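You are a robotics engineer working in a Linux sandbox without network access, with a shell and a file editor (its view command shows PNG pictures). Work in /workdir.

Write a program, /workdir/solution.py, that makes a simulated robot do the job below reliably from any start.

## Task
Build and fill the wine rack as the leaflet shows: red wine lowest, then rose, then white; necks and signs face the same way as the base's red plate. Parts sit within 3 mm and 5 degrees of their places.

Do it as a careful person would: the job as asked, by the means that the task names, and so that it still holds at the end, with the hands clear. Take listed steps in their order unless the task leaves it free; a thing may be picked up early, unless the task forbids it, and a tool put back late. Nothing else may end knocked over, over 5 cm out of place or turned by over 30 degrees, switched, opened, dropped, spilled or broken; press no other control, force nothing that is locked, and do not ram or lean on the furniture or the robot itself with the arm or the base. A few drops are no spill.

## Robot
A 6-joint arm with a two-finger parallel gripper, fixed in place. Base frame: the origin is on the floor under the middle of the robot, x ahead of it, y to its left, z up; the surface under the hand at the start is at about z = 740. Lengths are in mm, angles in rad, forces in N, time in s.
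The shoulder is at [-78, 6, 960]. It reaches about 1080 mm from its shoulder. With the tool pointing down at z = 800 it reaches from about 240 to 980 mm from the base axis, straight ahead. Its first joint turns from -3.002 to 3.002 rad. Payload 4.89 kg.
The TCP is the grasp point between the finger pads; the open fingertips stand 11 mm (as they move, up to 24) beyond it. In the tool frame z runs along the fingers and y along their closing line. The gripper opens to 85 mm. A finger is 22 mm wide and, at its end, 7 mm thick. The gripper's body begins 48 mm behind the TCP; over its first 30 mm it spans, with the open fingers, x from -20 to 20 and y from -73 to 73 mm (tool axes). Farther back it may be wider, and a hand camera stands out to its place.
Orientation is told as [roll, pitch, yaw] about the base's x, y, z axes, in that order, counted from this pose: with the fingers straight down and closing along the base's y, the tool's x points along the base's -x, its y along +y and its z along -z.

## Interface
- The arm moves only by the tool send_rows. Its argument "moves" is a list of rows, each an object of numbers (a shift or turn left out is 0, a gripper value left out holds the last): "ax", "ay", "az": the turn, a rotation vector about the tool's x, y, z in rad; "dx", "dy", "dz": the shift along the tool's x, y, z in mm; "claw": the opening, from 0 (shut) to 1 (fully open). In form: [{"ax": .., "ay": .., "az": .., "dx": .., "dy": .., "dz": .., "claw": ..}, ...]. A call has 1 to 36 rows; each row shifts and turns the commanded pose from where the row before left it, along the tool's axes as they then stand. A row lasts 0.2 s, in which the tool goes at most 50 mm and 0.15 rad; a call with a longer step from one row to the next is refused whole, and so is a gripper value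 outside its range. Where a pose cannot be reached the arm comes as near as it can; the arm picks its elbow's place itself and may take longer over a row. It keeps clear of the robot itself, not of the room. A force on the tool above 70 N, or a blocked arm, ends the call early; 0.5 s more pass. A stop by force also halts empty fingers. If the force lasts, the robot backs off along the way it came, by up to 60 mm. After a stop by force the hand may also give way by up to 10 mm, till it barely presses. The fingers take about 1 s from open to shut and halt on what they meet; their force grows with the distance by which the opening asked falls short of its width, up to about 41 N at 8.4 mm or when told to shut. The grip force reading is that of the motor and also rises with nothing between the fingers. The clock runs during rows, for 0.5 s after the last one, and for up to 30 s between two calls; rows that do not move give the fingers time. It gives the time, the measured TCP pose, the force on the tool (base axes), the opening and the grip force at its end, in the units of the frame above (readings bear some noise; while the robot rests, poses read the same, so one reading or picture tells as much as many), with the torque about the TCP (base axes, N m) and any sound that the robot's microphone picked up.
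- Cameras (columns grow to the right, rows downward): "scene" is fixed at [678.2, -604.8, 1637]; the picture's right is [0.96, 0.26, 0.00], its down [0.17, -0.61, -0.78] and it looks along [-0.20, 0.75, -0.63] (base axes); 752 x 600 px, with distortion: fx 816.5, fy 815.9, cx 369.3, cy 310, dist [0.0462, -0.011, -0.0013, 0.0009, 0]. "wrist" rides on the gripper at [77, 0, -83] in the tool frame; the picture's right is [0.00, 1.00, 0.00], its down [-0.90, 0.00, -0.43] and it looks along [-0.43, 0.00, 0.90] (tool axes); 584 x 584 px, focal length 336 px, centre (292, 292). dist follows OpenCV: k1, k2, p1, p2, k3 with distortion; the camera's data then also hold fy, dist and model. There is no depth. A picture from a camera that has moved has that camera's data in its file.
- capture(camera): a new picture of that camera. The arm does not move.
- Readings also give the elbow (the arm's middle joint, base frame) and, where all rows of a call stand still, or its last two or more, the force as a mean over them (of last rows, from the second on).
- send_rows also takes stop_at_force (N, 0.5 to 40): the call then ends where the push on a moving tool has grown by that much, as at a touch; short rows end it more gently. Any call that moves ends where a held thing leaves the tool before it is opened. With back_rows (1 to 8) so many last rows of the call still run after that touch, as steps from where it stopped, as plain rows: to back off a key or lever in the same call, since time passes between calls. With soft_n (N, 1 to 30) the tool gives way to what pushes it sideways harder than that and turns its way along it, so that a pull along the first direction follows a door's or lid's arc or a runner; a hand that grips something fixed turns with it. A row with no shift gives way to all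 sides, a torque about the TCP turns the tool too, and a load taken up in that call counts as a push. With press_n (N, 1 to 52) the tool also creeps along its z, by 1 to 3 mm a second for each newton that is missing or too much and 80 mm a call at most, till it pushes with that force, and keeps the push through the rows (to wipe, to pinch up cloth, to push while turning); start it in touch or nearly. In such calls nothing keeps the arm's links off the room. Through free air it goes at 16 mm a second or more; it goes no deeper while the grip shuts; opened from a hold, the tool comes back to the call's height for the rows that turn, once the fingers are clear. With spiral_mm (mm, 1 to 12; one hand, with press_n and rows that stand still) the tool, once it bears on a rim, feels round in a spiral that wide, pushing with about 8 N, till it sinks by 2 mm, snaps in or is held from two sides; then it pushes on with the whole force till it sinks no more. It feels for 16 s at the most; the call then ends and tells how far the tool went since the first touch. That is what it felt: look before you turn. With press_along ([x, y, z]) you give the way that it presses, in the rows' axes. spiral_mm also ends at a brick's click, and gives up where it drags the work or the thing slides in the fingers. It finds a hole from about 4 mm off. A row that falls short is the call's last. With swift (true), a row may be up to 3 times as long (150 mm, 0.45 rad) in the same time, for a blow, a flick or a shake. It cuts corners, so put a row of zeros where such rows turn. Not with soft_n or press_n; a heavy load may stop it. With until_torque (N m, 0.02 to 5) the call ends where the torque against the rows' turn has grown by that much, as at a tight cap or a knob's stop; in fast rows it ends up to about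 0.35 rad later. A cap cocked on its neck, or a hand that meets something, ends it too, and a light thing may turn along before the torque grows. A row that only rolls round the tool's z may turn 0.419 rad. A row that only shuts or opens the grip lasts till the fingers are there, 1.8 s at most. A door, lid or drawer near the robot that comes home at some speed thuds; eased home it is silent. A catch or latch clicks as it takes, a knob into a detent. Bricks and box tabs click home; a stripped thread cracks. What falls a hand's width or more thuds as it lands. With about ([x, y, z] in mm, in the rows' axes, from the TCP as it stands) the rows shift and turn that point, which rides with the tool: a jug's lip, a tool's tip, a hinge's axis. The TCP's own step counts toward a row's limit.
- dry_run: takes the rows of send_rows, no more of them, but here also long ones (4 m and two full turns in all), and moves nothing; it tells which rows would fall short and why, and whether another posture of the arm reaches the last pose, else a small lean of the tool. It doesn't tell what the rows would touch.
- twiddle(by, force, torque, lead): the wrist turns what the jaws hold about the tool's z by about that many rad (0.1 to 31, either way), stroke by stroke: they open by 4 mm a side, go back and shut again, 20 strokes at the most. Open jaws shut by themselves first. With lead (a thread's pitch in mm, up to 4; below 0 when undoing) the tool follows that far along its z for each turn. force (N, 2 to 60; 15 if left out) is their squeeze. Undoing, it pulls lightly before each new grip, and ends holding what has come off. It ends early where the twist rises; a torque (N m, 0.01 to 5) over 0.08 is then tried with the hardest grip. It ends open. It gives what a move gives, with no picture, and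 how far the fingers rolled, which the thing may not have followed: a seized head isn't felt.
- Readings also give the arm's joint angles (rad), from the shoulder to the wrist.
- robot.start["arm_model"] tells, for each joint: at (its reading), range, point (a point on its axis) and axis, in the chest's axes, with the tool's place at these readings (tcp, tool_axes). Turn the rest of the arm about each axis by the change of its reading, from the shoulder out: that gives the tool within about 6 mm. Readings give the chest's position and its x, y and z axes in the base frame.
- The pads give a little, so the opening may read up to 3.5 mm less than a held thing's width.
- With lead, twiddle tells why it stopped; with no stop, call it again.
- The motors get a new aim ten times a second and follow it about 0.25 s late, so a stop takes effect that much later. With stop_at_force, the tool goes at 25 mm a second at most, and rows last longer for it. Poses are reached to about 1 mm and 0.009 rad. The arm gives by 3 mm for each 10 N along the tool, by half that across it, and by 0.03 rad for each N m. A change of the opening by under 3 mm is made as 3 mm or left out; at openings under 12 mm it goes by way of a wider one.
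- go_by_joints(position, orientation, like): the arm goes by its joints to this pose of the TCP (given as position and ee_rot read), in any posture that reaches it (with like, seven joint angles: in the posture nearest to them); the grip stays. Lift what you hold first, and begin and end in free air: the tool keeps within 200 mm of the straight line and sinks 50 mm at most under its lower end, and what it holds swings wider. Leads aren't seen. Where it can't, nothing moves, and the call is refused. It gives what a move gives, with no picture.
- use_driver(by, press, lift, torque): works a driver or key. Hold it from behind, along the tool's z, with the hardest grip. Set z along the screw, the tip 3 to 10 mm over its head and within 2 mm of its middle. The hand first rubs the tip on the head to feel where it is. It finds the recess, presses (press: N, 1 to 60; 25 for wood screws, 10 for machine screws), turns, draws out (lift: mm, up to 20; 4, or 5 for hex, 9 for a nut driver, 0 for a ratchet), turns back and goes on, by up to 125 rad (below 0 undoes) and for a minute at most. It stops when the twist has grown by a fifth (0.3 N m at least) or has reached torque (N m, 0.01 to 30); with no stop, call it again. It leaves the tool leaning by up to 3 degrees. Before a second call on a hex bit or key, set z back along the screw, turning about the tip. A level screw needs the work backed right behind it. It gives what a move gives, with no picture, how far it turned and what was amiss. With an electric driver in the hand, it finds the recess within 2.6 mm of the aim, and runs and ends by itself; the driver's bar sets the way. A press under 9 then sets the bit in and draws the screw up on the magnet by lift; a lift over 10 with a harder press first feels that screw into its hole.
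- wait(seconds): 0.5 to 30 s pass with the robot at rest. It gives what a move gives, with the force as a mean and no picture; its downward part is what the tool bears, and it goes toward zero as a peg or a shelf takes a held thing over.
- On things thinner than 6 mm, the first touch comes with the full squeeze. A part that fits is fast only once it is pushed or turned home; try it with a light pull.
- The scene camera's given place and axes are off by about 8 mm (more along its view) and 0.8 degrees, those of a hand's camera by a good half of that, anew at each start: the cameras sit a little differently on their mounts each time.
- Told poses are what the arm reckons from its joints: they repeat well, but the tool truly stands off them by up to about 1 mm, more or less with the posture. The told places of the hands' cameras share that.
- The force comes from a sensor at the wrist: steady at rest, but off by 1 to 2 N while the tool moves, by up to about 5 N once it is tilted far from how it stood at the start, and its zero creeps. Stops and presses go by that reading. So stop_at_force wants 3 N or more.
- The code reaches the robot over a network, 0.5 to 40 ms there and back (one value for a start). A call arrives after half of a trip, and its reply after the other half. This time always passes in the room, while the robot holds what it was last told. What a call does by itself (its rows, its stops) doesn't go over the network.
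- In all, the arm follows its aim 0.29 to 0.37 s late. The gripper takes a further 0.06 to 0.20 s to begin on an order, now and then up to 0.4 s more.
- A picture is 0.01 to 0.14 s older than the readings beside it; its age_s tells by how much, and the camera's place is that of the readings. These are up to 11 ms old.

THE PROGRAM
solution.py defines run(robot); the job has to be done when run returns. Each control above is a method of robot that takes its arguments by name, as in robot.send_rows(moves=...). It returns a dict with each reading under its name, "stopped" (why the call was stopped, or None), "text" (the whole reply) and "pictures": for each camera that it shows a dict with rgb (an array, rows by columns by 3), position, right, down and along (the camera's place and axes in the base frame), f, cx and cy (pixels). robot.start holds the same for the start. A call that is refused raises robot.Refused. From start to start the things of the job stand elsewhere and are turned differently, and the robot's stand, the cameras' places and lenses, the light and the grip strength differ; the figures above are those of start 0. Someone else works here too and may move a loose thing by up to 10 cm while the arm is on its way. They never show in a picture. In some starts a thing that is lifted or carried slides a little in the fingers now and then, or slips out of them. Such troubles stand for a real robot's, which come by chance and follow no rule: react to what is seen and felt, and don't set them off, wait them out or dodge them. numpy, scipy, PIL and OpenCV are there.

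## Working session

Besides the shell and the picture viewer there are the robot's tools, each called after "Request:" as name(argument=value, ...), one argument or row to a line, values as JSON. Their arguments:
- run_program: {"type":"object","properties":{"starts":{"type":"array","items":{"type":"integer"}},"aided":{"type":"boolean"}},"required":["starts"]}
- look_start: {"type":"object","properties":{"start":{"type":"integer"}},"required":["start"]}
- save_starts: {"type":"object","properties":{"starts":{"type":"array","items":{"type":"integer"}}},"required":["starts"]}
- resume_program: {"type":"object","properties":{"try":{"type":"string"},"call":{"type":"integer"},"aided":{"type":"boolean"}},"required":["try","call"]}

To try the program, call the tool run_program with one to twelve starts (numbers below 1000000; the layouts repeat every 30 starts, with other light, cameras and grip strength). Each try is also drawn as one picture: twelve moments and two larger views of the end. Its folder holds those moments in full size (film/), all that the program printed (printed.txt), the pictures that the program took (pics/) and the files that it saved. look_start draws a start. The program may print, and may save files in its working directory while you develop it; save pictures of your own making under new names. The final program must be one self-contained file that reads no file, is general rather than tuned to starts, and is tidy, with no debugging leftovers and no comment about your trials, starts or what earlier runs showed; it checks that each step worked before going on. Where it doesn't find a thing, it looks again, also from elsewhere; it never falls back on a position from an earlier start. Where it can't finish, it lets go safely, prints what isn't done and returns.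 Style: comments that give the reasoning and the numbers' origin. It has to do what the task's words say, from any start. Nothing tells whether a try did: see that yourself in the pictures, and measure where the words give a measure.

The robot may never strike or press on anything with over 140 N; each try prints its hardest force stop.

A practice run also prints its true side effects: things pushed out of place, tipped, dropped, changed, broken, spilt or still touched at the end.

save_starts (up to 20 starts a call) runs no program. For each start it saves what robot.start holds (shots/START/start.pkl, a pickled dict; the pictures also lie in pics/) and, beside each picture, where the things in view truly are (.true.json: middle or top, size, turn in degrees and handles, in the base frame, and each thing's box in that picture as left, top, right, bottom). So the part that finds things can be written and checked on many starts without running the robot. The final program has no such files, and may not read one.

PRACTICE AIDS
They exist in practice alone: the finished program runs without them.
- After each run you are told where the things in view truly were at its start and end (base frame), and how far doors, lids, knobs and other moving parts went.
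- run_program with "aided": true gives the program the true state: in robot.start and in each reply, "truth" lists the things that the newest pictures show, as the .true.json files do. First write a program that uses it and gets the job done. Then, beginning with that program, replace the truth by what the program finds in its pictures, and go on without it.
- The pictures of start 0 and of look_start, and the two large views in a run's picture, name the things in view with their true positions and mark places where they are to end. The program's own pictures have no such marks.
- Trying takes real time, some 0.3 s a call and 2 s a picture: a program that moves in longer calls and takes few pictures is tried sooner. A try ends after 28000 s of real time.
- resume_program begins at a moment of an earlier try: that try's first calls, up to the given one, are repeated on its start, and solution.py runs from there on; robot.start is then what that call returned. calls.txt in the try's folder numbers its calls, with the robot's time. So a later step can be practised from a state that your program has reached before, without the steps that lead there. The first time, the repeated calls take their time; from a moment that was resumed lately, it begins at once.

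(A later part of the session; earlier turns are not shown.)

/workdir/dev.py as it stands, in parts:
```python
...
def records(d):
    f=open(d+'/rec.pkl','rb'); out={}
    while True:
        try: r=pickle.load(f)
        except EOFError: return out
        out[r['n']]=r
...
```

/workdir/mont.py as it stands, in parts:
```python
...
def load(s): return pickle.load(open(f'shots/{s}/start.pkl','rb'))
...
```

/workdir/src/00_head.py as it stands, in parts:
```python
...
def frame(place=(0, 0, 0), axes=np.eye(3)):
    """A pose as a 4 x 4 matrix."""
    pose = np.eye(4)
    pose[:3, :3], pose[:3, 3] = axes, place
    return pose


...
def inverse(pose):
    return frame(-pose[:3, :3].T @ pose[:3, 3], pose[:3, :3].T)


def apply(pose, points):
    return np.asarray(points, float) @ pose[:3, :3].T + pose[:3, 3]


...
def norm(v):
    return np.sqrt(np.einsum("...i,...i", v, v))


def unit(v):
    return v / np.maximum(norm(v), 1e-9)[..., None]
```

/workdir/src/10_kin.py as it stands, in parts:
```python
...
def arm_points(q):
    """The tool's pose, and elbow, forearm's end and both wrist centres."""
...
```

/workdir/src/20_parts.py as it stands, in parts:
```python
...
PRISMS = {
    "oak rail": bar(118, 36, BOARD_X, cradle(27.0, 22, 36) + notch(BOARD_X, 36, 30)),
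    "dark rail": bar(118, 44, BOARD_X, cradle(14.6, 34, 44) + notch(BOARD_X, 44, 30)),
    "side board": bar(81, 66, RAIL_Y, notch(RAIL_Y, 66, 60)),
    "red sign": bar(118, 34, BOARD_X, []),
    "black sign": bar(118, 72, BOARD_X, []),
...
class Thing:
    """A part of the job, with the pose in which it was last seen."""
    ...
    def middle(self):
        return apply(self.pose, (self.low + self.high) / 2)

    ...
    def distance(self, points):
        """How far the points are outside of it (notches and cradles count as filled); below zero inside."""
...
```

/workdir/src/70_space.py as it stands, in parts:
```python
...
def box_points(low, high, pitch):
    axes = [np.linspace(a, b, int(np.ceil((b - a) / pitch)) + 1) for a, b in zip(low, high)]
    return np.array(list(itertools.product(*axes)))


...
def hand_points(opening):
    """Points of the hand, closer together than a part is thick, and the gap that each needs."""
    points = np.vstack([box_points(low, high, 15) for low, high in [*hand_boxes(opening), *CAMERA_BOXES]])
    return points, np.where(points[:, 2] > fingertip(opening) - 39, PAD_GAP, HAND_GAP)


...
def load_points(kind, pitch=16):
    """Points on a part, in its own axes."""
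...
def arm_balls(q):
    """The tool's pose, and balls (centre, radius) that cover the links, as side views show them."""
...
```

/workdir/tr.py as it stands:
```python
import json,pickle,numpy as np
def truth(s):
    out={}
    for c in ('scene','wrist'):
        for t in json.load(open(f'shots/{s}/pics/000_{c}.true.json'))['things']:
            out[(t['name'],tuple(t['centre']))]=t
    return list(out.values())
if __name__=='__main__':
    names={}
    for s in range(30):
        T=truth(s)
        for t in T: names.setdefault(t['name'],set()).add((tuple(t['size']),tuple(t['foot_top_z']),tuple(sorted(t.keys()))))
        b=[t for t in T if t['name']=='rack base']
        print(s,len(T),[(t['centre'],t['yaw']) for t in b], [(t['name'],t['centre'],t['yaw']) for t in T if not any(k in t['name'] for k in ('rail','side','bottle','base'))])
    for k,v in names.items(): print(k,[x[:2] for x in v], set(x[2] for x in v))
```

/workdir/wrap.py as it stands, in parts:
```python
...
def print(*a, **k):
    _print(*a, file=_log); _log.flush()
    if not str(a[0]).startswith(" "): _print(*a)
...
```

```bash
cd /workdir && cat src/30_view.py src/40_fit.py
```

```text
# ---------------------------------------------------------------- the hand and its camera

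# The camera's pose in the tool frame, as the pictures' data give it.
MOUNT = frame((77.95, -0.7, -82.77), np.array([(0, 1, 0), (-0.9027, 0, -0.4303), (-0.4303, 0, 0.9027)]).T)
MOUNT[:3, :3] = turn(turn_of(MOUNT[:3, :3]))
MOUNT_SPREAD = np.array([4.0] * 3 + [0.007] * 3)  # the task: a good half of 8 mm and 0.8 degrees
MAX_OPENING = 85.0


def fingertip(opening):
    """How far the tips stand beyond the TCP: they swing on links 57.5 mm long."""
    return np.sqrt(57.5 ** 2 - (opening / 2 - 5.5) ** 2) - 33.0


def hand_boxes(opening):
    """The gripper as boxes (low and high corner in the tool frame), from side views of it."""
    tip, w = fingertip(opening), opening / 2
    finger = [((-11, w, tip - 20), (11, w + 8, tip)),  # the pad
              ((-11, w, tip - 38), (11, w + 12, tip - 20)),
              ((-14, w + 1, tip - 50), (14, w + 22, tip - 38)),  # the knuckle
              ((-14, w + 14, tip - 62), (14, w + 33, tip - 43))]
    for share in np.linspace(0, 1, 5):  # the inner and the outer link, each as a chain of boxes
        y, z = (1 - share) * (w + 8) + share * 14, (1 - share) * (tip - 46) - share * 66
        finger.append(((-20, y - 7, z - 7), (20, y + 7, z + 6)))
        y, z = (1 - share) * (w + 25) + share * (w / 2 + 44), (1 - share) * (tip - 55) - share * 88
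        finger.append(((-14, y - 9, z - 7), (14, y + 8, z + 7)))
    other = [((a[0], -b[1], a[2]), (b[0], -a[1], b[2])) for a, b in finger]
    body = [((-20, -24, -60), (20, 24, -48)), ((-20, -42, -100), (20, 42, -60)),  # the palm
            ((-58, -17, -130), (-28, 17, -80))]  # a box opposite the camera
    return np.array(finger + other + body, float)


class View:
    """A picture of the hand camera, with what is needed to measure in it."""

    def __init__(self, picture, opening, lens):
        self.lens = lens
        self.rgb = np.ascontiguousarray(picture["rgb"], np.uint8)
        self.smooth = cv2.GaussianBlur(self.rgb.astype(np.float32), (0, 0), 0.8)
        self.f, self.centre = picture["f"], np.array([picture["cx"], picture["cy"]]) - 0.5
        axes = np.array([picture["right"], picture["down"], picture["along"]]).T
        self.told = frame(picture["position"], turn(turn_of(axes)))
        self.tool = self.told @ inverse(MOUNT)
        self.sway = np.eye(4)  # this one posture's share of the arm's error
        self.opening = opening
        self.mask_hand()

    @property
    def pose(self):
        return self.told @ self.lens.offset @ self.sway

    @property
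    def eye(self):
        return self.pose[:3, 3]

    def mask_hand(self):
        """Marks the pixels that the gripper leaves free."""
        self.free = np.pad(np.ones(np.subtract(self.smooth.shape[:2], 4), np.uint8), 2)
        pad = self.lens.doubt
        for low, high in hand_boxes(self.opening):
            self.mask(apply(self.tool, list(itertools.product(*zip(low - pad, high + pad)))))

    def mask(self, points):
        """Takes the convex body with these corners out of the free pixels."""
        local = apply(inverse(self.pose), points)
        pixels = local[:, :2] / np.maximum(local[:, 2:], 5) * self.f + self.centre
        cv2.fillConvexPoly(self.free, cv2.convexHull(pixels.round().astype(np.int32)), 0)

    def pixels(self, points):
        local = apply(inverse(self.pose), points)
        ahead = local[..., 2:] > 10
        return np.where(ahead, local[..., :2] / np.maximum(local[..., 2:], 10) * self.f + self.centre, -1e4)

    def rays(self, pixels):
        flat = (np.asarray(pixels, float) - self.centre) / self.f
        return np.concatenate([flat, np.ones(flat.shape[:-1] + (1,))], -1) @ self.pose[:3, :3].T

    def on_plane(self, pixels, z):
        rays = self.rays(pixels)
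        return self.eye + rays * ((z - self.eye[2]) / np.minimum(rays[..., 2], -1e-3))[..., None]

    def sample(self, image, pixels):
        """The image's values at these pixels; 0 outside of it."""
        if not pixels.size:
            return np.zeros(pixels.shape[:-1] + image.shape[2:], image.dtype)
        grid = pixels.reshape(len(pixels), -1, 2).astype(np.float32)
        return cv2.remap(image, grid, None, cv2.INTER_LINEAR).reshape(pixels.shape[:-1] + image.shape[2:])

    def sees(self, points, blockers=(), grown=1.5):
        """Which points lie in the picture, behind neither the hand nor these things."""
        seen = self.sample(self.free, self.pixels(points)) > 0
        for thing in blockers:
            if seen.any():
                seen[seen] = ~thing.hides(self.eye, points[seen], grown)
        return seen


class Lens:
    """What is known about how the camera truly sits on its mount."""

    def __init__(self):
        self.offset = np.eye(4)
        self.doubt = 9.0  # mm by which the hand may show beside its expected place


def twist_frame(twist):
    return frame(twist[:3], turn(twist[3:]))


def calibrate_by_features(lens, views):
    """First estimate of the mount: rays to the same feature must meet.

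    The pictures are taken with the hand turned to different sides, which sets
    the mount's error apart from the features' unknown places.
    """
    sift = cv2.SIFT_create(contrastThreshold=0.015)
    found = [sift.detectAndCompute(cv2.cvtColor(v.rgb, cv2.COLOR_RGB2GRAY), v.free)
             for v in views]
    pairs = []
    for i, j in itertools.combinations(range(len(views)), 2):
        if norm(views[i].eye - views[j].eye) > 400 or min(len(found[i][0]), len(found[j][0])) < 2:
            continue
        for best, second in cv2.BFMatcher().knnMatch(found[i][1], found[j][1], k=2):
            if best.distance < 0.75 * second.distance:
                pairs.append((i, j, *found[i][0][best.queryIdx].pt, *found[j][0][best.trainIdx].pt))
    if len(pairs) < 30:
        return
    pairs = np.array(pairs)
    told = np.array([v.told for v in views])
    sights = [(told[pairs[:, k].astype(int)],
               unit(np.c_[(pairs[:, 2 + 2 * k:4 + 2 * k] - views[0].centre) / views[0].f, np.ones(len(pairs))]))
              for k in (0, 1)]

    def misses(twist):
        """By how many pixels each pair of rays misses, and how far away they pass."""
        (a, u), (b, v) = [((p @ twist_frame(twist))[:, :3, 3],
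                           np.einsum("nij,nj->ni", (p @ twist_frame(twist))[:, :3, :3], ray)) for p, ray in sights]
        across = np.cross(u, v)
        depth = np.sum(np.cross(b - a, v) * across, 1) / np.maximum(norm(across) ** 2, 1e-9)
        return np.sum((b - a) * unit(across), 1) / np.maximum(depth, 100) * views[0].f, depth

    twist = np.zeros(6)
    for scale in (4.0, 1.5, 0.7):
        miss, depth = misses(twist)
        good = (np.abs(miss) < 5 * scale) & (depth > 200) & (depth < 1600)

        def costs(t):  # a false match counts little more than a poor one; the task's spread holds the rest
            return np.r_[np.arctan(misses(t)[0][good] / scale), 2 * t / MOUNT_SPREAD]

        twist = least_squares(costs, twist, x_scale=MOUNT_SPREAD).x
    lens.offset = twist_frame(twist)


# ---------------------------------------------------------------- fitting edges

STEP = 0.5  # pixels between the samples across an edge
# How far a pose may be expected to lie off, as a shift and a turn in level axes.
ON_TABLE = np.array([20, 20, 1e-3, 1e-6, 1e-6, 0.2])
IN_PLACE = np.array([3, 3, 3, 0.03, 0.03, 0.03])
SEATED = np.array([3, 3, 1e-3, 1e-6, 1e-6, 0.03])
SWAY = np.array([0.3] * 3 + [0.001] * 3)  # the told poses' error, from posture to posture


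class Trace:
    """The picture's contrast across a thing's expected edges."""

    def __init__(self, view, thing, others, reach):
        self.view, self.thing = view, thing
        points, along = thing.outline(view.eye, 4 / view.f)
        seen = view.sees(points, [t for t in others if t is not thing], 0.5)
        points, along = points[seen], along[seen]
        seen = ~thing.hides(view.eye, points + (5.0 if thing.is_bottle else 1.5) * unit(view.eye - points), -0.3)
        points, along = points[seen], along[seen]
        self.points, self.along = points, along
        self.pixels = pixels = view.pixels(points)
        tangent = unit(view.pixels(points + along) - pixels)
        self.normal = normal = tangent[:, ::-1] * [1, -1]
        # Pixels across the edge for each mm that its point moves.
        depth = (points - view.eye) @ view.pose[:3, 2]
        slant = np.sum(normal * (pixels - view.centre), 1) / view.f
        self.pull = np.c_[normal, -slant] @ view.pose[:3, :3].T * (view.f / depth)[:, None]
        # Two edges under 3 pixels apart blur into each other.
        apart = pixels[None] - pixels[:, None]
        aside = np.abs(np.einsum("ijk,ik->ij", apart, normal))
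        beside = np.abs(np.einsum("ijk,ik->ij", apart, tangent)) < 2.5
        self.clean = ~(beside & (aside > 0.5) & (aside < 2.8) & (np.abs(tangent @ tangent.T) > 0.8)).any(1)
        half = int(reach / STEP) + 1
        self.offsets = np.arange(-half, half + 1) * STEP
        wide = np.arange(-half - 1, half + 2) * STEP
        line = pixels[:, None] + normal[:, None] * wide[:, None]
        colours = sum(view.sample(view.smooth, line + k * tangent[:, None]) for k in (-1.2, 0, 1.2)) / 3
        self.slope = norm(colours[:, 2:] - colours[:, :-2]) * (view.sample(view.free, line[:, 1:-1]) > 0)
        # Contrast counts relative to the brightness, and levels off, so that dark parts count as well.
        floor = 1.5 + 0.035 * norm(colours[:, 1:-1])
        self.contrast = self.slope ** 2 / (self.slope ** 2 + floor ** 2)

    def lever(self, origin):
        """Pixels across each edge for a shift and a turn about the origin."""
        return np.c_[self.pull, np.cross(self.points - origin, self.pull)]

    def peaks(self, width):
        """Where the edges truly are (pixels off), and how much each one counts."""
        slope = self.slope
        top = (slope[:, 1:-1] >= slope[:, :-2]) & (slope[:, 1:-1] > slope[:, 2:])
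        merit = top * np.sqrt(slope[:, 1:-1]) * np.exp(-0.5 * (self.offsets[1:-1] / width) ** 2)
        rows, best = np.arange(len(slope)), merit.argmax(1) + 1
        a, b, c = slope[rows, best - 1], slope[rows, best], slope[rows, best + 1]
        offset = self.offsets[best] + STEP * 0.5 * (a - c) / np.minimum(a - 2 * b + c, -1e-6)
        found = top[rows, best - 1] & (a > 0) & (c > 0)
        return np.where(found, offset, 0), found * self.contrast[rows, best]


def moved(pose, twist, origin):
    """The pose after a turn about the origin and a shift, both in base axes."""
    axes = turn(twist[3:])
    return frame(origin + twist[:3] + axes @ (pose[:3, 3] - origin), axes @ pose[:3, :3])


def snap(group, views, others, ranges, axes):
    """Moves a rigid group to where its edges have the most contrast.

    `ranges` maps up to three of the six freedoms (in `axes`) to how far each is
    searched. All edges move together, so a neighbouring edge can't lead astray.
    """
    origin = np.mean([t.middle for t in group], 0)
    near = min(norm(v.eye - origin) for v in views)
    span = sum(r * (1 if k < 3 else 120) for k, r in ranges.items())
    traces = [Trace(v, t, others, min(span * v.f / near, 45) + 2) for v in views for t in group]
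    traces = [t for t in traces if len(t.points)]
    if not traces:
        return
    pixel = near / views[0].f  # mm
    grids = [np.linspace(-r, r, 2 * int(np.clip(r * (1 if k < 3 else 100) / pixel / 1.2, 1, 12)) + 1)
             for k, r in ranges.items()]
    tries = np.zeros((np.prod([len(g) for g in grids]), 6), np.float32)
    tries[:, list(ranges)] = list(itertools.product(*grids))
    tries = tries @ np.kron(np.eye(2), axes.T).astype(np.float32)
    score = np.zeros(len(tries))
    for trace in traces:
        worth = cv2.GaussianBlur((trace.contrast * trace.slope ** 0.25).astype(np.float32), (7, 1), 1.2)
        column = trace.lever(origin).astype(np.float32) @ tries.T / STEP + len(trace.offsets) // 2
        column = np.clip(column + 0.5, 0, len(trace.offsets) - 1).astype(np.int32)
        score += np.take_along_axis(worth, column, 1).sum(0)
    for thing in group:
        thing.pose = moved(thing.pose, tries[score.argmax()].astype(float), origin)


def refine(groups, views, others, spread, axes=np.eye(3), lens=None, widths=(2.5, 1.5, 1.0)):
    """Least-squares fit of rigid groups of things to their edges in the views.

    `spread` holds each group to its present pose, along `axes`. With `lens`, the
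    camera's mount and each view's own small error are fitted as well.
    """
    count = len(groups) + (1 + len(views) if lens else 0)
    into = np.kron(np.eye(2), axes)
    stiffness = np.zeros((6 * count, 6 * count))
    total = np.zeros((count, 6))
    for k in range(count):
        block = (into @ np.diag(spread ** -2.0) @ into.T if k < len(groups)
                 else np.diag((MOUNT_SPREAD if k == len(groups) else SWAY) ** -2.0))
        stiffness[6 * k:6 * k + 6, 6 * k:6 * k + 6] = block
    if lens:
        total[len(groups)] = np.r_[lens.offset[:3, 3], turn_of(lens.offset[:3, :3])]
    for width in widths:
        origins = [np.mean([t.middle for t in group], 0) for group in groups]
        terms = []
        for (g, group), (v, view) in itertools.product(enumerate(groups), enumerate(views)):
            for thing in group:
                trace = Trace(view, thing, others, 2 * width + 1)
                if len(trace.points) < 3:
                    continue
                offset, weight = trace.peaks(width)
                lever, blocks = trace.lever(origins[g]), [g]
                if lens:
                    camera = -trace.lever(view.eye) @ np.kron(np.eye(2), view.pose[:3, :3])
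                    lever, blocks = np.c_[lever, camera, camera], [g, len(groups), len(groups) + 1 + v]
                index = (6 * np.array(blocks)[:, None] + np.arange(6)).ravel()
                terms.append((index, lever, offset, weight * np.where(trace.clean, 1, 0.05)))
        step = np.zeros(6 * count)
        for scale in np.array([1, 0.5, 0.3, 0.3]) * width:  # outliers lose their weight step by step
            left, right = stiffness.copy(), -stiffness @ total.ravel()
            for index, lever, offset, weight in terms:
                weight = weight / (1 + ((offset - lever @ step[index]) / scale) ** 2) ** 2
                left[np.ix_(index, index)] += lever.T @ (lever * weight[:, None])
                right[index] += lever.T @ (weight * offset)
            step = np.linalg.solve(left, right)
        step = step.reshape(count, 6)
        total += step
        for group, twist, origin in zip(groups, step, origins):
            for thing in group:
                thing.pose = moved(thing.pose, twist, origin)
        if lens:
            lens.offset = twist_frame(total[len(groups)])
            for view, twist in zip(views, total[len(groups) + 1:]):
                view.sway = twist_frame(twist)


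def support(thing, views, others):
    """The share of a thing's edges that show where expected, and how many were checked.

    Lengthwise and crosswise edges count half each: a part that has moved along
    itself still has its long edges in place.
    """
    hits, lengthwise = [], []
    for view in views:
        trace = Trace(view, thing, others, 3)
        if len(trace.points):
            offset, weight = trace.peaks(1.0)
            allowed = np.maximum(0.9, 0.6 * norm(trace.pull))
            hits.append(((np.abs(offset) < allowed) & (weight > 0.3))[trace.clean])
            lengthwise.append((np.abs(trace.along @ thing.pose[:3, 2 if thing.is_bottle else 0]) > 0.5)[trace.clean])
    if not hits:
        return 0.0, 0
    hits, lengthwise = np.concatenate(hits), np.concatenate(lengthwise)
    shares = [hits[pick].mean() for pick in (lengthwise, ~lengthwise) if pick.sum() >= 3]
    return (float(np.mean(shares)) if shares else 0.0), len(hits)
```

```bash
cd /workdir && cat ed.py wrap.py lg.sh mk.sh mkres.py dev.py; ls runs; cat x2.py; cat h2.py cases.py
```

```text
def sub(f,a,b,n=1):
    f='/workdir/src/'+[x for x in __import__('os').listdir('/workdir/src') if x.startswith(f)][0]
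    s=open(f).read(); assert s.count(a)>=1,(f,a); assert n==0 or s.count(a)==n,(f,a,s.count(a)); open(f,'w').write(s.replace(a,b))
def cut(f,a,b,new):
    f='/workdir/src/'+[x for x in __import__('os').listdir('/workdir/src') if x.startswith(f)][0]
    s=open(f).read(); i=s.index(a); j=s.index(b,i) if b else len(s); open(f,'w').write(s[:i]+new+s[j:])


# ---- DEV wrapper
import pickle as _pk, time as _tm, traceback as _tb
np.set_printoptions(precision=3, suppress=True, linewidth=200, legacy="1.25")
_run, _print, _B = run, print, Builder
_log, _cur = open("log.txt", "w"), {}
def print(*a, **k):
    _print(*a, file=_log); _log.flush()
    if not str(a[0]).startswith(" "): _print(*a)
class Builder(_B):
    def __init__(self, robot):
        super().__init__(robot); _cur["b"] = self
def _state():
    b = _cur.get("b")
    if b is None: return None
    return dict(things=[(t.kind, t.pose.copy(), b.built.get(t), t.faced) for t in b.things], load=b.load and (b.load[0].kind, b.load[1].copy()),
                lens=(b.lens.offset.copy(), b.lens.doubt), hull=b.table.hull, tone=b.table.tone,
                level=[t.level for t in b.things], move=b.move and b.move.grasp and (b.move.goal, b.move.place, tuple(b.move.grasp)))
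class _R:
    def __init__(self, r): self.r, self.start, self.Refused, self.n, self.f = r, r.start, r.Refused, 0, open("rec.pkl", "wb"); self.last = r.start
    def __getattr__(self, name):
        def call(**k):
            st = _state(); out = getattr(self.r, name)(**k); self.n += 1
            rec = dict(n=self.n, name=name, state=st)
            if name == "capture":
                p = dict(out["pictures"][k["camera"]]); p["rgb"] = cv2.imencode(".png", np.ascontiguousarray(p["rgb"]))[1]
                rec.update(picture=p, opening=self.last["gripper_width"]); _print("  #", self.n, file=_log)
            else:
                self.last = out; rec.update(args=k, reading={a: b for a, b in out.items() if a != "pictures"})
                if out["stopped"]: _print("  #", self.n, "stopped:", out["stopped"], file=_log)
            _pk.dump(rec, self.f); self.f.flush()
            return out
        return call
def run(robot):
    t0 = _tm.time()
    try: _run(_R(robot))
    except Exception: print("CRASH " + _tb.format_exc()[-700:])
    print("real s", round(_tm.time() - t0), "cpu", round(_tm.process_time()))
#!/bin/sh
# condensed log: lg.sh dir [pattern]
grep -v '^  # [0-9]*$' $1/log.txt | grep -v 'the force on the tool changed' | grep -E "${2:-.}" | cut -c1-190
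cd /workdir; cat src/*.py wrap.py $1 > solution.py; python -m pyflakes solution.py 2>/dev/null; python -c "import ast;ast.parse(open('solution.py').read())"
import sys,pickle,base64,zlib,glob,os
from dev import records
d,n=sys.argv[1],int(sys.argv[2]); R=records(d); st=(R.get(n+1) or R[n])['state']
assert R[n]['name']!='capture'
blob=base64.b64encode(zlib.compress(pickle.dumps(st))).decode()
tail=f'''
import base64 as _b64, zlib as _z
_ST=_pk.loads(_z.decompress(_b64.b64decode("{blob}")))
_N0={n}
_B1=Builder
class Builder(_B1):
    def __init__(self, robot):
        robot.start=dict(robot.start); real=View.__init__; learn=Table.learn
        robot.start["pictures"]={{"wrist":None}}; View.__init__=lambda *a:None; Table.learn=lambda *a:None
        super().__init__(robot); View.__init__=real; Table.learn=learn; robot.n=_N0
        self.lens.offset,self.lens.doubt=_ST["lens"]; self.table.outline(_ST["hull"]); self.table.tone=_ST["tone"]
        self.table.samples=[np.tile(_ST["tone"],(20000,1))]
        for k,P,b,f in _ST["things"]:
            t=Thing(k,P); t.faced=f; self.things.append(t)
            if b is not None: self.built[t]=b
        if _ST["load"]: self.load=(Thing(_ST["load"][0],self.arm.pose@_ST["load"][1]),_ST["load"][1])
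        for t,l in zip(self.things,_ST.get("level",[])): t.level=l
        if _ST.get("move") and self.load: g,p,gr=_ST["move"]; self.move=Move(0,self.load[0],Grasp(*gr),g,p)
        self.resumed=True
    def advance(self):
        if self.resumed:
            self.resumed=False
            if "_first" in globals(): return _first(self)
            raise Setback("resumed",self.arm.pose[:3,3])
        super().advance()
    def put(self):
        if self.resumed: self.resumed=False
        super().put()
    def holds(self):
        if self.resumed and self.arm.opening<8 or self.move is None: raise Setback("resumed",self.arm.pose[:3,3])
        return super().holds()
    def recover(self,s):
        self.resumed=False; super().recover(s)
'''
src=''.join(open(f).read() for f in sorted(glob.glob('src/*.py')))+open('wrap.py').read()+tail+''.join(open(f).read() for f in sys.argv[3:])
open('solution.py','w').write(src); compile(src,'solution.py','exec')
import pickle,glob,time,sys
exec(''.join(open(f).read() for f in sorted(glob.glob('/workdir/src/*.py'))))
np.set_printoptions(precision=3,suppress=True,linewidth=200,legacy="1.25")
from tr import truth
NAMES={'rack base':'base','dark neck rail':'dark rail','oak bottle rail':'oak rail','pale side board':'side board','red wine quarter bottle':'red wine','rose wine quarter bottle':'rose wine','white wine quarter bottle':'white wine','price sign':'red sign'}
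def true_things(s):
    return [Thing(NAMES[t['name']],level_frame(*t['centre'][:2],740,np.radians(t['yaw']))) for t in truth(s%30)]
def survey_views(d):
    lens=Lens(); return lens,[View(c,r['gripper_width'],lens) for c,r in pickle.load(open(d+'/shots.pkl','rb'))]
def draw(v,things,scale=2,others=None,mask=True,gain=1.3):
    im=cv2.resize(np.clip(v.rgb[:,:,::-1]*gain,0,255).astype('u1'),None,fx=scale,fy=scale,interpolation=cv2.INTER_CUBIC)
    for t in things:
        P,D=t.outline(v.eye,3/v.f)
        if not len(P): continue
        ok=v.sees(P,[o for o in (others or things) if o is not t],0)&~t.hides(v.eye,P+unit(v.eye-P)*1.5,-.3)
        for p in (v.pixels(P[ok])+.5)*scale-.5: cv2.circle(im,(int(p[0]*16),int(p[1]*16)),10,(255,255,0),-1,cv2.LINE_AA,4)
    if mask:
        cs,_=cv2.findContours(cv2.resize(v.free,None,fx=scale,fy=scale,interpolation=cv2.INTER_NEAREST),cv2.RETR_LIST,cv2.CHAIN_APPROX_NONE); cv2.drawContours(im,cs,-1,(0,0,255),1)
    return im
def grid(ims,n,name='v/a.png'):
    ims=ims+[ims[0]*0]*(-len(ims)%n)
    cv2.imwrite(name,np.vstack([np.hstack(ims[i:i+n]) for i in range(0,len(ims),n)]))
def records(d):
    f=open(d+'/rec.pkl','rb'); out={}
    while True:
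        try: r=pickle.load(f)
        except EOFError: return out
        out[r['n']]=r
def restore(r):
    """things, load thing, view for a capture record"""
    st=r['state']; lens=Lens(); lens.offset,lens.doubt=st['lens']
    p=dict(r['picture']); p['rgb']=cv2.imdecode(p['rgb'],1); v=View(p,r['opening'],lens)
    things=[Thing(k,P) for k,P,b,f in st['things']]
    held=st['load'] and Thing(st['load'][0],v.tool@st['load'][1])
    return things,held,v
def show(d,ns,n=3,scale=1,**k):
    R=records(d); ims=[]
    for i in ns:
        things,held,v=restore(R[i]); im=draw(v,things+([held] if held else []),scale,**k); cv2.putText(im,str(i),(5,25),0,.8,(255,255,255),2); ims.append(im)
    grid(ims,n)
def survey_of(d,first=True):
    """views of the first survey, table"""
    R=records(d); caps=[n for n in R if R[n]['name']=='capture']; lens=Lens(); vs=[]
    for n in caps:
        if R[n]['state']['things']: st=R[n]['state']; break
        p=dict(R[n]['picture']); p['rgb']=cv2.imdecode(p['rgb'],1); vs.append(View(p,R[n]['opening'],lens))
    lens.offset,lens.doubt=st['lens']; T=Table(740.,np.array([300.,300.]))
    for v in vs: v.mask_hand(); T.learn(v)
    return T,vs,[Thing(k,P) for k,P,b,f in st['things']]
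002_start1
004_start0
005_start0
006_start0
007_start1
008_start29
009_start30
009_start31
009_start34
009_start40
009_start42
009_start43
009_start46
009_start49
009_start54
009_start59
010_start64
010_start72
010_start84
010_start89
011_start30
011_start31
011_start34
012_start11
012_start14
012_start15
012_start17
012_start18
012_start2
012_start3
012_start5
012_start6
012_start7
012_start8
012_start9
013_start18
014_start18
015_start18
016_start11
016_start17
016_start2
016_start5
016_start6
016_start9
017_start8
018_start114
018_start3
018_start8
018_start96
019_start8
022_start124
022_start126
022_start127
022_start132
022_start133
022_start136
022_start138
022_start149
def _build(self):
    import random
    self.take_stock()
    print("missing", self.missing())
    rnd=random.Random(int(abs(self.base.middle[0]*7+self.base.middle[1])))
    kinds=["side board",rnd.choice(["dark rail","dark rail","oak rail","black sign","red sign"]),rnd.choice(WINES)]
    spoiled=[]
    for kind in kinds:
        parts=[t for t in self.loose if t.kind==kind and all(norm(t.middle[:2]-p[:2])>250 for p in spoiled)]; rnd.shuffle(parts)
        for part in parts:
            best=min(((g.cost+leg.cost,k,t) for k,g in enumerate(grasps(part)[:9]) for leg,t in [self.best_pick(part,g,self.fixed,self.loose)]),key=lambda x:x[:2])
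            if best[0]<8: break
        else: continue
        place=part.middle; g=best[2]
        try:
            self.pick(part,g)
            h=rnd.uniform(60,190); P=shifted(self.arm.pose,h*EZ); self.arm.line(P)
            P=shifted(P@frame(axes=turn([rnd.uniform(-.15,.15),rnd.uniform(-.15,.15),rnd.uniform(-.15,.15)])),[rnd.uniform(-12,12),rnd.uniform(-12,12),0]); self.arm.line(P)
            self.arm.grip(85); self.load=None; self.arm.robot.wait(seconds=3)
        except Setback as e:
            print(e.args[0]); self.load=None; self.arm.grip(85)
        spoiled.append(place); n0=self.arm.robot.n
        centre,views=np.r_[place[:2],770],[]
        for angle in bearing(centre)+np.arange(5)*0.4*np.pi:
            views+=self.view_of(centre,np.array([130*np.cos(angle),130*np.sin(angle),400]))
        print("drop",kind,round(h),n0,self.arm.robot.n,place.round())
    raise GiveUp("x")
Builder.build=_build
from cases import *
import t10,builtins
from fake import Fake
import dev
P=dev.Planner
def planner(c):
    st=pickle.load(open('shots/0/start.pkl','rb')); b=P(Fake(st)); b.table.outline(c['table'].hull); b.table.tone=c['table'].tone; b.things+=c['things']; return b
if __name__=='__main__':
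  import io,contextlib,os
  for i,c in enumerate(cases()):
    if i%2!=int(sys.argv[1]) or (len(sys.argv)>2 and not re.search(sys.argv[2],c['name'])): continue
    b=planner(c); f=f'lay/case{i}.pkl'
    if not os.path.exists(f):
        o=io.StringIO(); t0=time.time()
        with contextlib.redirect_stdout(o): b.register(c['views'],c['place'][:2]-300,c['place'][:2]+300)
        print(c['name'],b.missing(),f'{time.time()-t0:.0f}s',[l.strip() for l in o.getvalue().splitlines() if 'found' in l])
        pickle.dump([(t.kind,t.pose,t.level,t.faced) for t in b.things],open(f,'wb'))
    else:
        b.things.clear()
        for k,p,l,fa in pickle.load(open(f,'rb')): t=Thing(k,p); t.level=l; t.faced=fa; b.things.append(t)
    for t in b.things: t.faced=t.faced or abs(t.pose[2,1])<.3
    print(i,c['name'],t10.sim(b),flush=True)
from dev import *
import re
def cases():
    for d in sorted(glob.glob('runs/01[67]_start*')):
        R=records(d)
        for l in open(d+'/log.txt'):
            m=re.match(r'drop (.*?) (\d+) (\d+) (\d+) \[(.*)\]',l)
            if not m: continue
            ns=[n for n in range(int(m[3])+1,int(m[4])+1) if R[n]['name']=='capture']
            st=R[ns[0]]['state']; T=Table(740.,np.array([300.,300.])); T.outline(st['hull']); T.tone=st['tone']
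            vs=[restore(R[n])[2] for n in ns]; things=restore(R[ns[0]])[0]
            yield dict(name=d[9:]+' '+m[1],kind=m[1],views=vs,things=things,table=T,place=np.array(m[5].split(),float),dir=d,n=ns)
if __name__=='__main__':
    ims=[]
    for c in cases():
        v=c['views'][0]; im=np.clip(v.rgb[:440,40:540,::-1]*1.3,0,255).astype('u1').copy(); cv2.putText(im,c['name'],(5,25),0,.7,(255,255,255),2); ims.append(im); print(c['name'],len(c['views']))
    grid(ims,4)
```

```bash
cd /workdir && cat > q.py <<'E'
from dev import *
d=sys.argv[1]; R=records(d)
for n in range(int(sys.argv[2]),int(sys.argv[3])+1):
    r=R[n]
    if r['name']=='capture': print(n,'capture'); continue
    rd=r['reading']; mv=r['args'].get('moves',[])
    tot=np.sum([[m.get(k,0) for k in ('dx','dy','dz','ax','ay','az')] for m in mv],0) if mv else None
    print(n,r['name'],len(mv),tot,{k:v for k,v in r['args'].items() if k!='moves'},mv[0].get('claw') if mv else '',np.round(rd['position'],1),np.round(rd['ee_rot'],3),np.round(rd['contact_force'],1),round(rd['gripper_width'],1),rd['stopped'],np.round(np.delete(rd['joint angles'],2),2))
    if len(sys.argv)>4: print(rd['text'])
E
python q.py runs/022_start138 208 219; python q.py runs/022_start124 62 72
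```

```text
208 capture
209 send_rows 15 [155.416 102.821  68.226   0.048   0.13   -1.599] {} None [ 616.3  618.9 1030. ] [ 0.234  0.126 -0.462] [-0.7  0.5  0.7] 62.7 None [0.61 0.74 0.9  1.79 1.35 1.11]
210 capture
211 send_rows 17 [182.364  43.436  58.226   0.069  -0.969  -0.559] {} 0.8705882352941177 [521.  686.9 888.4] [ 0.003 -0.925 -0.014] [-1.2  1.5 -0.2] 73.9 None [1.02 0.91 1.32 2.84 2.32 0.79]
212 capture
213 send_rows 4 [-0.041  1.038 24.126  0.01  -0.     0.005] {} None [540.3 687.9 874.2] [ 0.003 -0.925 -0.022] [-1.1  1.5 -0.2] 73.9 None [1.   0.96 1.28 2.85 2.32 0.77]
214 send_rows 13 [ 0.221 -0.363 60.18   0.004 -0.     0.001] {'stop_at_force': 5.0} None [585.8 689.7 848.2] [ 0.011 -0.932 -0.031] [-1.   1.3 -0.4] 73.9 None [0.95 1.05 1.18 2.88 2.29 0.72]
215 send_rows 2 [0. 0. 0. 0. 0. 0.] {} 0.0 [586.3 687.2 846.7] [ 0.014 -0.932 -0.037] [-2.3 -0.1 12. ] 51.9 None [0.95 1.05 1.19 2.89 2.29 0.72]
216 send_rows 7 [-27.296   0.284 -20.27    0.      0.      0.   ] {} None [588.4 686.9 871.9] [-0.002 -0.921 -0.023] [-1.2  1.6 -3.9] 51.9 None [0.94 1.   1.19 2.84 2.29 0.72]
217 send_rows 2 [0. 0. 0. 0. 0. 0.] {} 0.0 [588.4 686.9 871.9] [-0.002 -0.921 -0.023] [-1.2  2.  -4.2] 51.9 None [0.94 1.   1.19 2.84 2.29 0.72]
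218 send_rows 32 [-251.934 -160.843 -186.97     0.165    0.611    2.244] {} None [ 490.4  511.8 1047.8] [ 0.136  0.633 -2.003] [-1.2  1.3 -2.8] 51.9 None [0.6  0.2  1.89 2.71 1.39 2.71]
219 send_rows 5 [-23.266  -1.962  31.95    0.003   0.001   0.004] {} None [ 492.8  511.  1008.9] [ 0.133  0.639 -2.014] [-1.5  1.1 -2.7] 51.9 None [0.6  0.25 1.94 2.82 1.38 2.72]
62 send_rows 11 [ -4.699  -0.231 159.919  -0.002   0.024   0.001] {} None [379.7 552.7 843.1] [-0.003  0.025  2.491] [ 0.  -0.3 -0.5] 16.0 None [ 0.84  0.53  1.7   2.24  1.6  -1.65]
63 capture
64 send_rows 4 [-0.273 -0.735  8.551 -0.003  0.007 -0.001] {} None [379.5 553.9 835. ] [0.004 0.03  2.491] [-0.1 -0.4 -0.5] 16.0 None [ 0.85  0.55  1.7   2.25  1.6  -1.64]
65 send_rows 16 [-0.1    0.017 30.465  0.004  0.002 -0.001] {'stop_at_force': 8.0} None [380.1 553.3 811.1] [0.002 0.035 2.491] [0.4 0.8 0.9] 16.0 stopped in row 16: the force on the tool changed by as much as was asked; the commanded pose now lies on the row's line, as far along as the tool got [ 0.85  0.58  1.72  2.3   1.61 -1.64]
66 send_rows 6 [-0.352 -0.045 10.547  0.002 -0.003 -0.001] {'stop_at_force': 20.0} None [380.2 553.4 808.4] [0.    0.038 2.49 ] [-3.2 -3.2 18.2] 16.0 None [ 0.85  0.59  1.72  2.31  1.61 -1.64]
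67 send_rows 2 [0. 0. 0. 0. 0. 0.] {} 0.3176470588235294 [380.1 553.4 808.2] [0.002 0.038 2.49 ] [-0.1  0.2  0.3] 27.2 None [ 0.85  0.59  1.72  2.31  1.61 -1.64]
68 send_rows 7 [  0.   0. -45.   0.   0.   0.] {} None [379.2 553.6 845.1] [0.002 0.038 2.49 ] [-0.3 -0.3 -0.1] 27.2 None [ 0.85  0.53  1.7   2.23  1.61 -1.64]
69 send_rows 11 [ -48.456   53.691 -190.926    0.219    0.116   -0.088] {} None [ 300.9  540.7 1027.7] [-0.215  0.154  2.569] [1.2 0.2 0.5] 27.2 None [ 0.98  0.16  1.78  2.15  1.72 -1.62]
70 capture
71 send_rows 10 [ 54.407 -46.74  145.187  -0.223  -0.148   0.092] {} 0.3411764705882353 [381.2 551.3 894.5] [0.002 0.005 2.487] [ 0.1 -0.2  0.4] 27.2 None [ 0.83  0.46  1.66  2.12  1.58 -1.66]
72 capture
```

```bash
cd /workdir && cat > q2.py <<'E'
from dev import *
d=sys.argv[1]; R=records(d); n=int(sys.argv[2])
rd=R[n]['reading']; st=R[n]['state']; q=np.delete(rd['joint angles'],2)
tool,balls=arm_balls(q)
things=[Thing(k,P) for k,P,b,f in st['things']]
print('lowest ball',(balls[:,2]-balls[:,3]).min(), (balls[:,2]-balls[:,3]).argmin())
for t in things:
    dd=t.distance(balls[:,:3])-balls[:,3]
    pts=apply(tool,hand_points(round(rd['gripper_width']))[0]); dh=t.distance(pts)
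    if dd.min()<60 or dh.min()<40: print(t.kind,t.middle.round(),'ball',dd.min().round(1),dd.argmin(),'hand',dh.min().round(1),hand_points(round(rd['gripper_width']))[0][dh.argmin()])
print('hand low',pts[:,2].min()); print(rd['text'])
E
python q2.py runs/022_start138 214; ls runs/022_start138 runs/022_start138/film; grep -n -E "^ *21[0-9]" runs/022_start138/calls.txt | cut -c1-150
```

```text
lowest ball 873.419589688075 44
rose wine [591. 686. 834.] ball 39.9 44 hand 7.2 [ 11.    -37.     15.104]
dark rail [373. 783. 762.] ball 94.2 44 hand 33.1 [ 98.  20. -82.]
red wine [500. 523. 812.] ball 54.0 27 hand 25.1 [ 14.    -70.    -27.896]
side board [450. 541. 821.] ball 33.7 26 hand 35.9 [ 14.    -70.25  -70.948]
oak rail [557. 543. 860.] ball 19.9 26 hand 35.7 [ 14.  -70.5 -95. ]
dark rail [502. 448. 864.] ball 29.9 27 hand 142.4 [ 14.  -70.5 -95. ]
rose wine [569. 483. 890.] ball 47.3 27 hand 53.1 [-14.    -70.    -27.896]
hand low 816.8257576893628
clock: 447.1
position: [585.8, 689.7, 848.2]
ee_rot: [0.011, -0.932, -0.031]
contact_force: [-1.0, 1.3, -0.4]
ft_torque: [-0.1, -0.13, -0.13]
gripper_width: 73.9
grasp_force: 0.1
joint angles: [0.949, 1.051, 0.0, 1.18, 2.88, 2.293, 0.723]
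elbow: [269.1, 304.1, 1171.0]
joints allow a turn about the tool's z of: [2.269, -3.665]
the forearm leant on something, up to 38 N
chest position: [-0.8, -0.8, 960.0]
chest axes: [[1.0, 0.0, 0.0011], [0.0, 1.0, 0.0008], [-0.0011, -0.0008, 1.0]]
hardest press of base, trunk or arm so far: 38 N
runs/022_start138:
calls.txt
film
film.png
log.txt
pics
printed.txt
rec.pkl
solution.py

runs/022_start138/film:
00_0s.png
01_26s.png
02_49s.png
03_101s.png
04_131s.png
05_160s.png
06_206s.png
07_243s.png
08_305s.png
09_380s.png
10_447s.png
11_553s.png
210:210 438.2 s capture
211:211 442.4 s send_rows
212:212 442.4 s capture
213:213 443.9 s send_rows
214:214 447.1 s send_rows
215:215 449.3 s send_rows
216:216 451.3 s send_rows
217:217 452.3 s send_rows
218:218 459.4 s send_rows
219:219 461.0 s send_rows
```

```bash
cd /workdir && cat > q3.py <<'E'
from dev import *
import re,os
for d in sorted(glob.glob(sys.argv[1] if len(sys.argv)>1 else 'runs/*')):
    if not os.path.exists(d+'/rec.pkl'): continue
    try: R=records(d)
    except Exception as e: print(d,'unreadable'); continue
    kinds={}
    for n,r in R.items():
        if r['name']=='capture': continue
        for l in r['reading'].get('text','').split('\n'):
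            if re.match(r'(clock|position|ee_rot|contact_force|ft_torque|gripper_width|grasp_force|joint angles|elbow|joints allow|chest|hardest press|mean)',l) or 'force on the tool changed' in l: continue
            kinds.setdefault(re.sub(r'[-\d.]+','#',l)[:110],[]).append(n)
    print(d,{k:v[:6] for k,v in kinds.items()})
E
python q3.py 2>&1 | cut -c1-600
```

```text
runs/011_start30 {}
runs/011_start31 {}
runs/011_start34 {'stopped in row #: the held thing left the tool; the commanded pose is now the measured one': [165]}
runs/012_start11 {'stops so far: #, the hardest at # N': [11], 'stopped in row #: the force on the tool passed its limit at # N (the readings are from after the stop); the co': [11]}
runs/012_start14 {'heard: thud': [169], 'stopped in row #: the held thing left the tool; the commanded pose is now the measured one': [169]}
runs/012_start15 {}
runs/012_start17 {'stops so far: #, the hardest at # N': [23], 'stopped in row #: the force on the tool passed its limit at # N (the readings are from after the stop); the co': [23]}
runs/012_start18 {}
runs/012_start2 {'stops so far: #, the hardest at # N': [25], 'stopped in row #: the force on the tool passed its limit at # N (the readings are from after the stop); the co': [25]}
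runs/012_start3 {'stopped in row #: the held thing left the tool; the commanded pose is now the measured one': [53]}
runs/012_start5 {'stops so far: #, the hardest at # N': [21], 'stopped in row #: the force on the tool passed its limit at # N (the readings are from after the stop); the co': [21]}
runs/012_start6 {'stops so far: #, the hardest at # N': [23], 'stopped in row #: the force on the tool passed its limit at # N (the readings are from after the stop); the co': [23]}
runs/012_start7 {}
runs/012_start8 {'stopped in row #: the held thing left the tool; the commanded pose is now the measured one': [77]}
runs/012_start9 {'stops so far: #, the hardest at # N': [39], 'stopped in row #: the force on the tool passed its limit at # N (the readings are from after the stop); the co': [39]}
runs/014_start18 {}
runs/015_start18 {'the tool went since the first touch: [#, #, #]': [72, 98, 124, 150, 176], 'stopped in row #: it sank and bears again, or is held from two sides; the commanded pose is now the measured o': [124, 150]}
runs/016_start11 {'heard: thud': [53, 75, 97]}
runs/016_start17 {'heard: thud': [55, 77, 99]}
runs/016_start2 {'heard: thud': [53, 97]}
runs/016_start5 {'heard: thud': [55, 77]}
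runs/016_start6 {'heard: thud': [41, 63], 'the forearm leant on something, up to # N': [58, 59, 60]}
runs/016_start9 {'heard: thud': [53]}
runs/017_start8 {}
runs/018_start114 {}
runs/018_start3 {"out of reach, approached as far as the arm can: row # (row #: the arm would meet the robot's body; short by # ": [94, 97, 100, 103, 106, 109]}
runs/018_start8 {'stopped in row #: the held thing left the tool; the commanded pose is now the measured one': [285], "out of reach, approached as far as the arm can: row # (row #: the arm would meet the robot's body; short by # ": [386]}
runs/018_start96 {}
runs/022_start124 {}
runs/022_start126 {}
runs/022_start127 {'the forearm leant on something, up to # N': [431, 432, 433]}
runs/022_start132 {}
runs/022_start133 {'stopped in row #: the held thing left the tool; the commanded pose is now the measured one': [65]}
runs/022_start136 {'the forearm leant on something, up to # N': [315, 316]}
runs/022_start138 {'the forearm leant on something, up to # N': [214, 215, 216]}
runs/022_start149 {'stopped in row #: the held thing left the tool; the commanded pose is now the measured one': [289]}
```

View /workdir/runs/022_start138/film/10_447s.png

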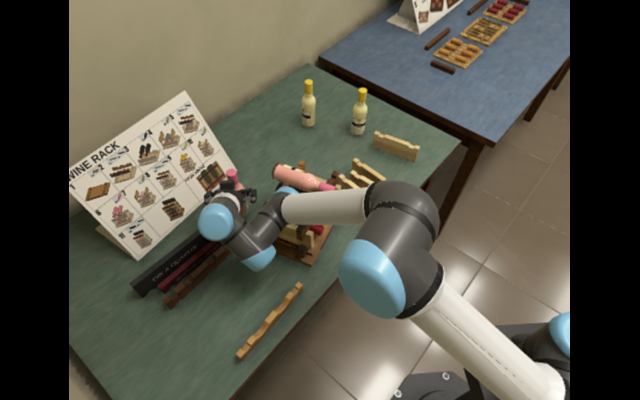

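```bash
cd /workdir && cat > q2.py <<'E'
from dev import *
def ev(d,ns):
    R=records(d)
    for n in ns:
        rd=R[n]['reading']; st=R[n]['state']; q=np.delete(rd['joint angles'],2)
        tool,elbow,end,first,second=arm_points(q)
        aside=unit(first-end); along=unit(end-elbow); up=np.cross(along,aside); up*=np.sign(up[2])
        F=frame(end,np.array([along,aside,up]).T)
        things=[Thing(k,P) for k,P,b,f in st['things']]
        print(d,n,[l for l in rd['text'].split('\n') if 'leant' in l],q.round(2),'end',end.round(),'along',along.round(2),'elbow',elbow.round(), np.round(rd['elbow']))
        _,balls=arm_balls(q)
        for t in things:
            if t.kind=='leaflet': P=apply(t.pose,apply(PRISMS['leaflet'][0].pose,box_points((-212,0,0),(212,0,300),5)))
            else: P=apply(t.pose,load_points(t.kind,3))
            dd=norm(P[:,None]-balls[:,:3])-balls[:,3]
            i,j=np.unravel_index(dd.argmin(),dd.shape)
            if dd.min()<45: print('    ',t.kind,dd.min().round(1),'ball',j,'in forearm frame',apply(inverse(F),P[i]).round())
ev('runs/016_start6',[58,59]); ev('runs/022_start127',[431,432]); ev('runs/022_start136',[315]); ev('runs/022_start138',[214,215])
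E
python q2.py; python - <<'E'
import pickle
s=pickle.load(open('/workdir/shots/0/start.pkl','rb'))
print(s.keys()); print(s['arm_model']); print(s['text'])
E
```

```text
runs/016_start6 58 ['the forearm leant on something, up to 12 N'] [ 0.35  1.16  1.13  3.14  0.8  -0.55] end [703. 237. 870.] along [ 0.71  0.26 -0.66] elbow [ 426.  135. 1128.] [ 424.  142. 1128.]
     side board 21.6 ball 29 in forearm frame [ 42.  37. -48.]
     side board 21.6 ball 27 in forearm frame [ 42. -24. -48.]
     side board 27.2 ball 27 in forearm frame [ 47. -51. -44.]
     red wine 43.4 ball 44 in forearm frame [149. 284. 117.]
     base 32.8 ball 33 in forearm frame [ 49. 135. -82.]
runs/016_start6 59 ['the forearm leant on something, up to 14 N'] [ 0.35  1.16  1.13  3.15  0.79 -0.55] end [703. 237. 870.] along [ 0.71  0.26 -0.66] elbow [ 426.  135. 1128.] [ 424.  142. 1128.]
     side board 21.9 ball 29 in forearm frame [ 42.  37. -48.]
     side board 21.9 ball 27 in forearm frame [ 42. -24. -48.]
     side board 27.4 ball 27 in forearm frame [ 47. -51. -44.]
     red wine 43.6 ball 44 in forearm frame [149. 284. 117.]
     base 33.0 ball 33 in forearm frame [ 50. 133. -81.]
runs/022_start127 431 ['the forearm leant on something, up to 21 N'] [1.12 1.28 0.44 1.72 1.57 2.09] end [ 403.  717. 1020.] along [ 0.43  0.89 -0.15] elbow [ 236.  368. 1081.] [ 230.  371. 1080.]
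     oak rail 27.1 ball 25 in forearm frame [-34.   2. -70.]
     dark rail 37.6 ball 22 in forearm frame [-149.    7.  -80.]
     white wine 12.5 ball 23 in forearm frame [-116.  -29.  -46.]
runs/022_start127 432 ['the forearm leant on something, up to 13 N'] [1.12 1.28 0.45 1.73 1.57 2.09] end [ 403.  716. 1020.] along [ 0.43  0.89 -0.16] elbow [ 236.  367. 1082.] [ 229.  370. 1082.]
     oak rail 26.9 ball 25 in forearm frame [-33.   2. -70.]
     dark rail 37.8 ball 22 in forearm frame [-148.    7.  -80.]
     white wine 12.5 ball 23 in forearm frame [-115.  -29.  -46.]
runs/022_start136 315 ['the forearm leant on something, up to 21 N'] [ 0.39  0.85  2.07  3.96  1.18 -0.22] end [434. 152. 857.] along [ 0.2   0.08 -0.98] elbow [ 356.  120. 1240.] [ 354.  127. 1240.]
     side board 43.8 ball 30 in forearm frame [64. 82. 55.]
     side board 20.1 ball 29 in forearm frame [57. 30. 22.]
     white wine 42.8 ball 44 in forearm frame [ 46. 218. 222.]
runs/022_start138 214 ['the forearm leant on something, up to 38 N'] [0.95 1.05 1.18 2.88 2.29 0.72] end [455. 552. 931.] along [ 0.46  0.64 -0.61] elbow [ 275.  300. 1171.] [ 269.  304. 1171.]
     rose wine 39.9 ball 44 in forearm frame [155. -20.  95.]
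     side board 33.7 ball 26 in forearm frame [ 47.  -1. -61.]
     oak rail 19.9 ball 26 in forearm frame [ 59.   5. -21.]
     dark rail 29.9 ball 27 in forearm frame [-17. -31. -70.]
runs/022_start138 215 ['the forearm leant on something, up to 39 N'] [0.95 1.05 1.19 2.89 2.29 0.72] end [454. 549. 930.] along [ 0.46  0.64 -0.62] elbow [ 275.  299. 1173.] [ 269.  303. 1172.]
     rose wine 40.7 ball 44 in forearm frame [156. -19.  99.]
     side board 32.7 ball 26 in forearm frame [ 47.  -0. -60.]
     oak rail 20.6 ball 29 in forearm frame [ 59.  30. -19.]
     dark rail 27.0 ball 27 in forearm frame [-15. -30. -67.]
dict_keys(['stopped', 'text', 'clock', 'position', 'ee_rot', 'contact_force', 'ft_torque', 'gripper_width', 'grasp_force', 'joint angles', 'elbow', 'chest position', 'chest axes', 'pictures', 'arm_model'])
{'at': [1.52838, 0.07208, 0.0, 1.86541, 1.93801, 1.57149, 1.52786], 'range': [[-2.96706, 2.96706], [-1.65806, 1.95477], [0.0, 0.0], [0.03491, 2.86234], [-1.15192, 4.76475], [-2.96706, 2.96706], [-3.05433, 3.05433]], 'point': [[60.0, 0.0, 0.0], [-77.9, 5.9, 0.0], [-77.9, 5.9, 0.0], [54.3, 30.9, 423.9], [69.8, 396.5, 283.3], [-57.0, 401.9, 283.3], [-52.7, 501.9, 183.4]], 'axis': [[0.0, 0.0, 1.0], [-0.9991, 0.0424, 0.0], [0.0, 0.0, 0.0], [-0.9991, 0.0424, 0.0], [0.9991, -0.0424, 0.0], [-0.0424, -0.9991, -0.0005], [0.0007, 0.0005, -1.0]], 'slides': [False, False, False, False, False, False, False], 'tcp': [-52.6, 501.9, 41.3], 'tool_axes': [[-1.0, -0.0004, -0.0007], [-0.0004, 1.0, 0.0005], [0.0007, 0.0005, -1.0]]}
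clock: 0.0
position: [-52.8, 501.8, 1001.2]
ee_rot: [0.0, 0.0, 0.0]
contact_force: [0.0, 0.0, 0.0]
ft_torque: [0.0, 0.0, 0.0]
gripper_width: 85.1
grasp_force: 0.0
joint angles: [1.529, 0.072, 0.0, 1.866, 1.937, 1.571, 1.527]
elbow: [53.9, 31.2, 1384.2]
chest position: [0.1, -0.1, 960.0]
chest axes: [[1.0, 0.0, 0.0], [0.0, 1.0, 0.0], [0.0, 0.0, 1.0]]
```

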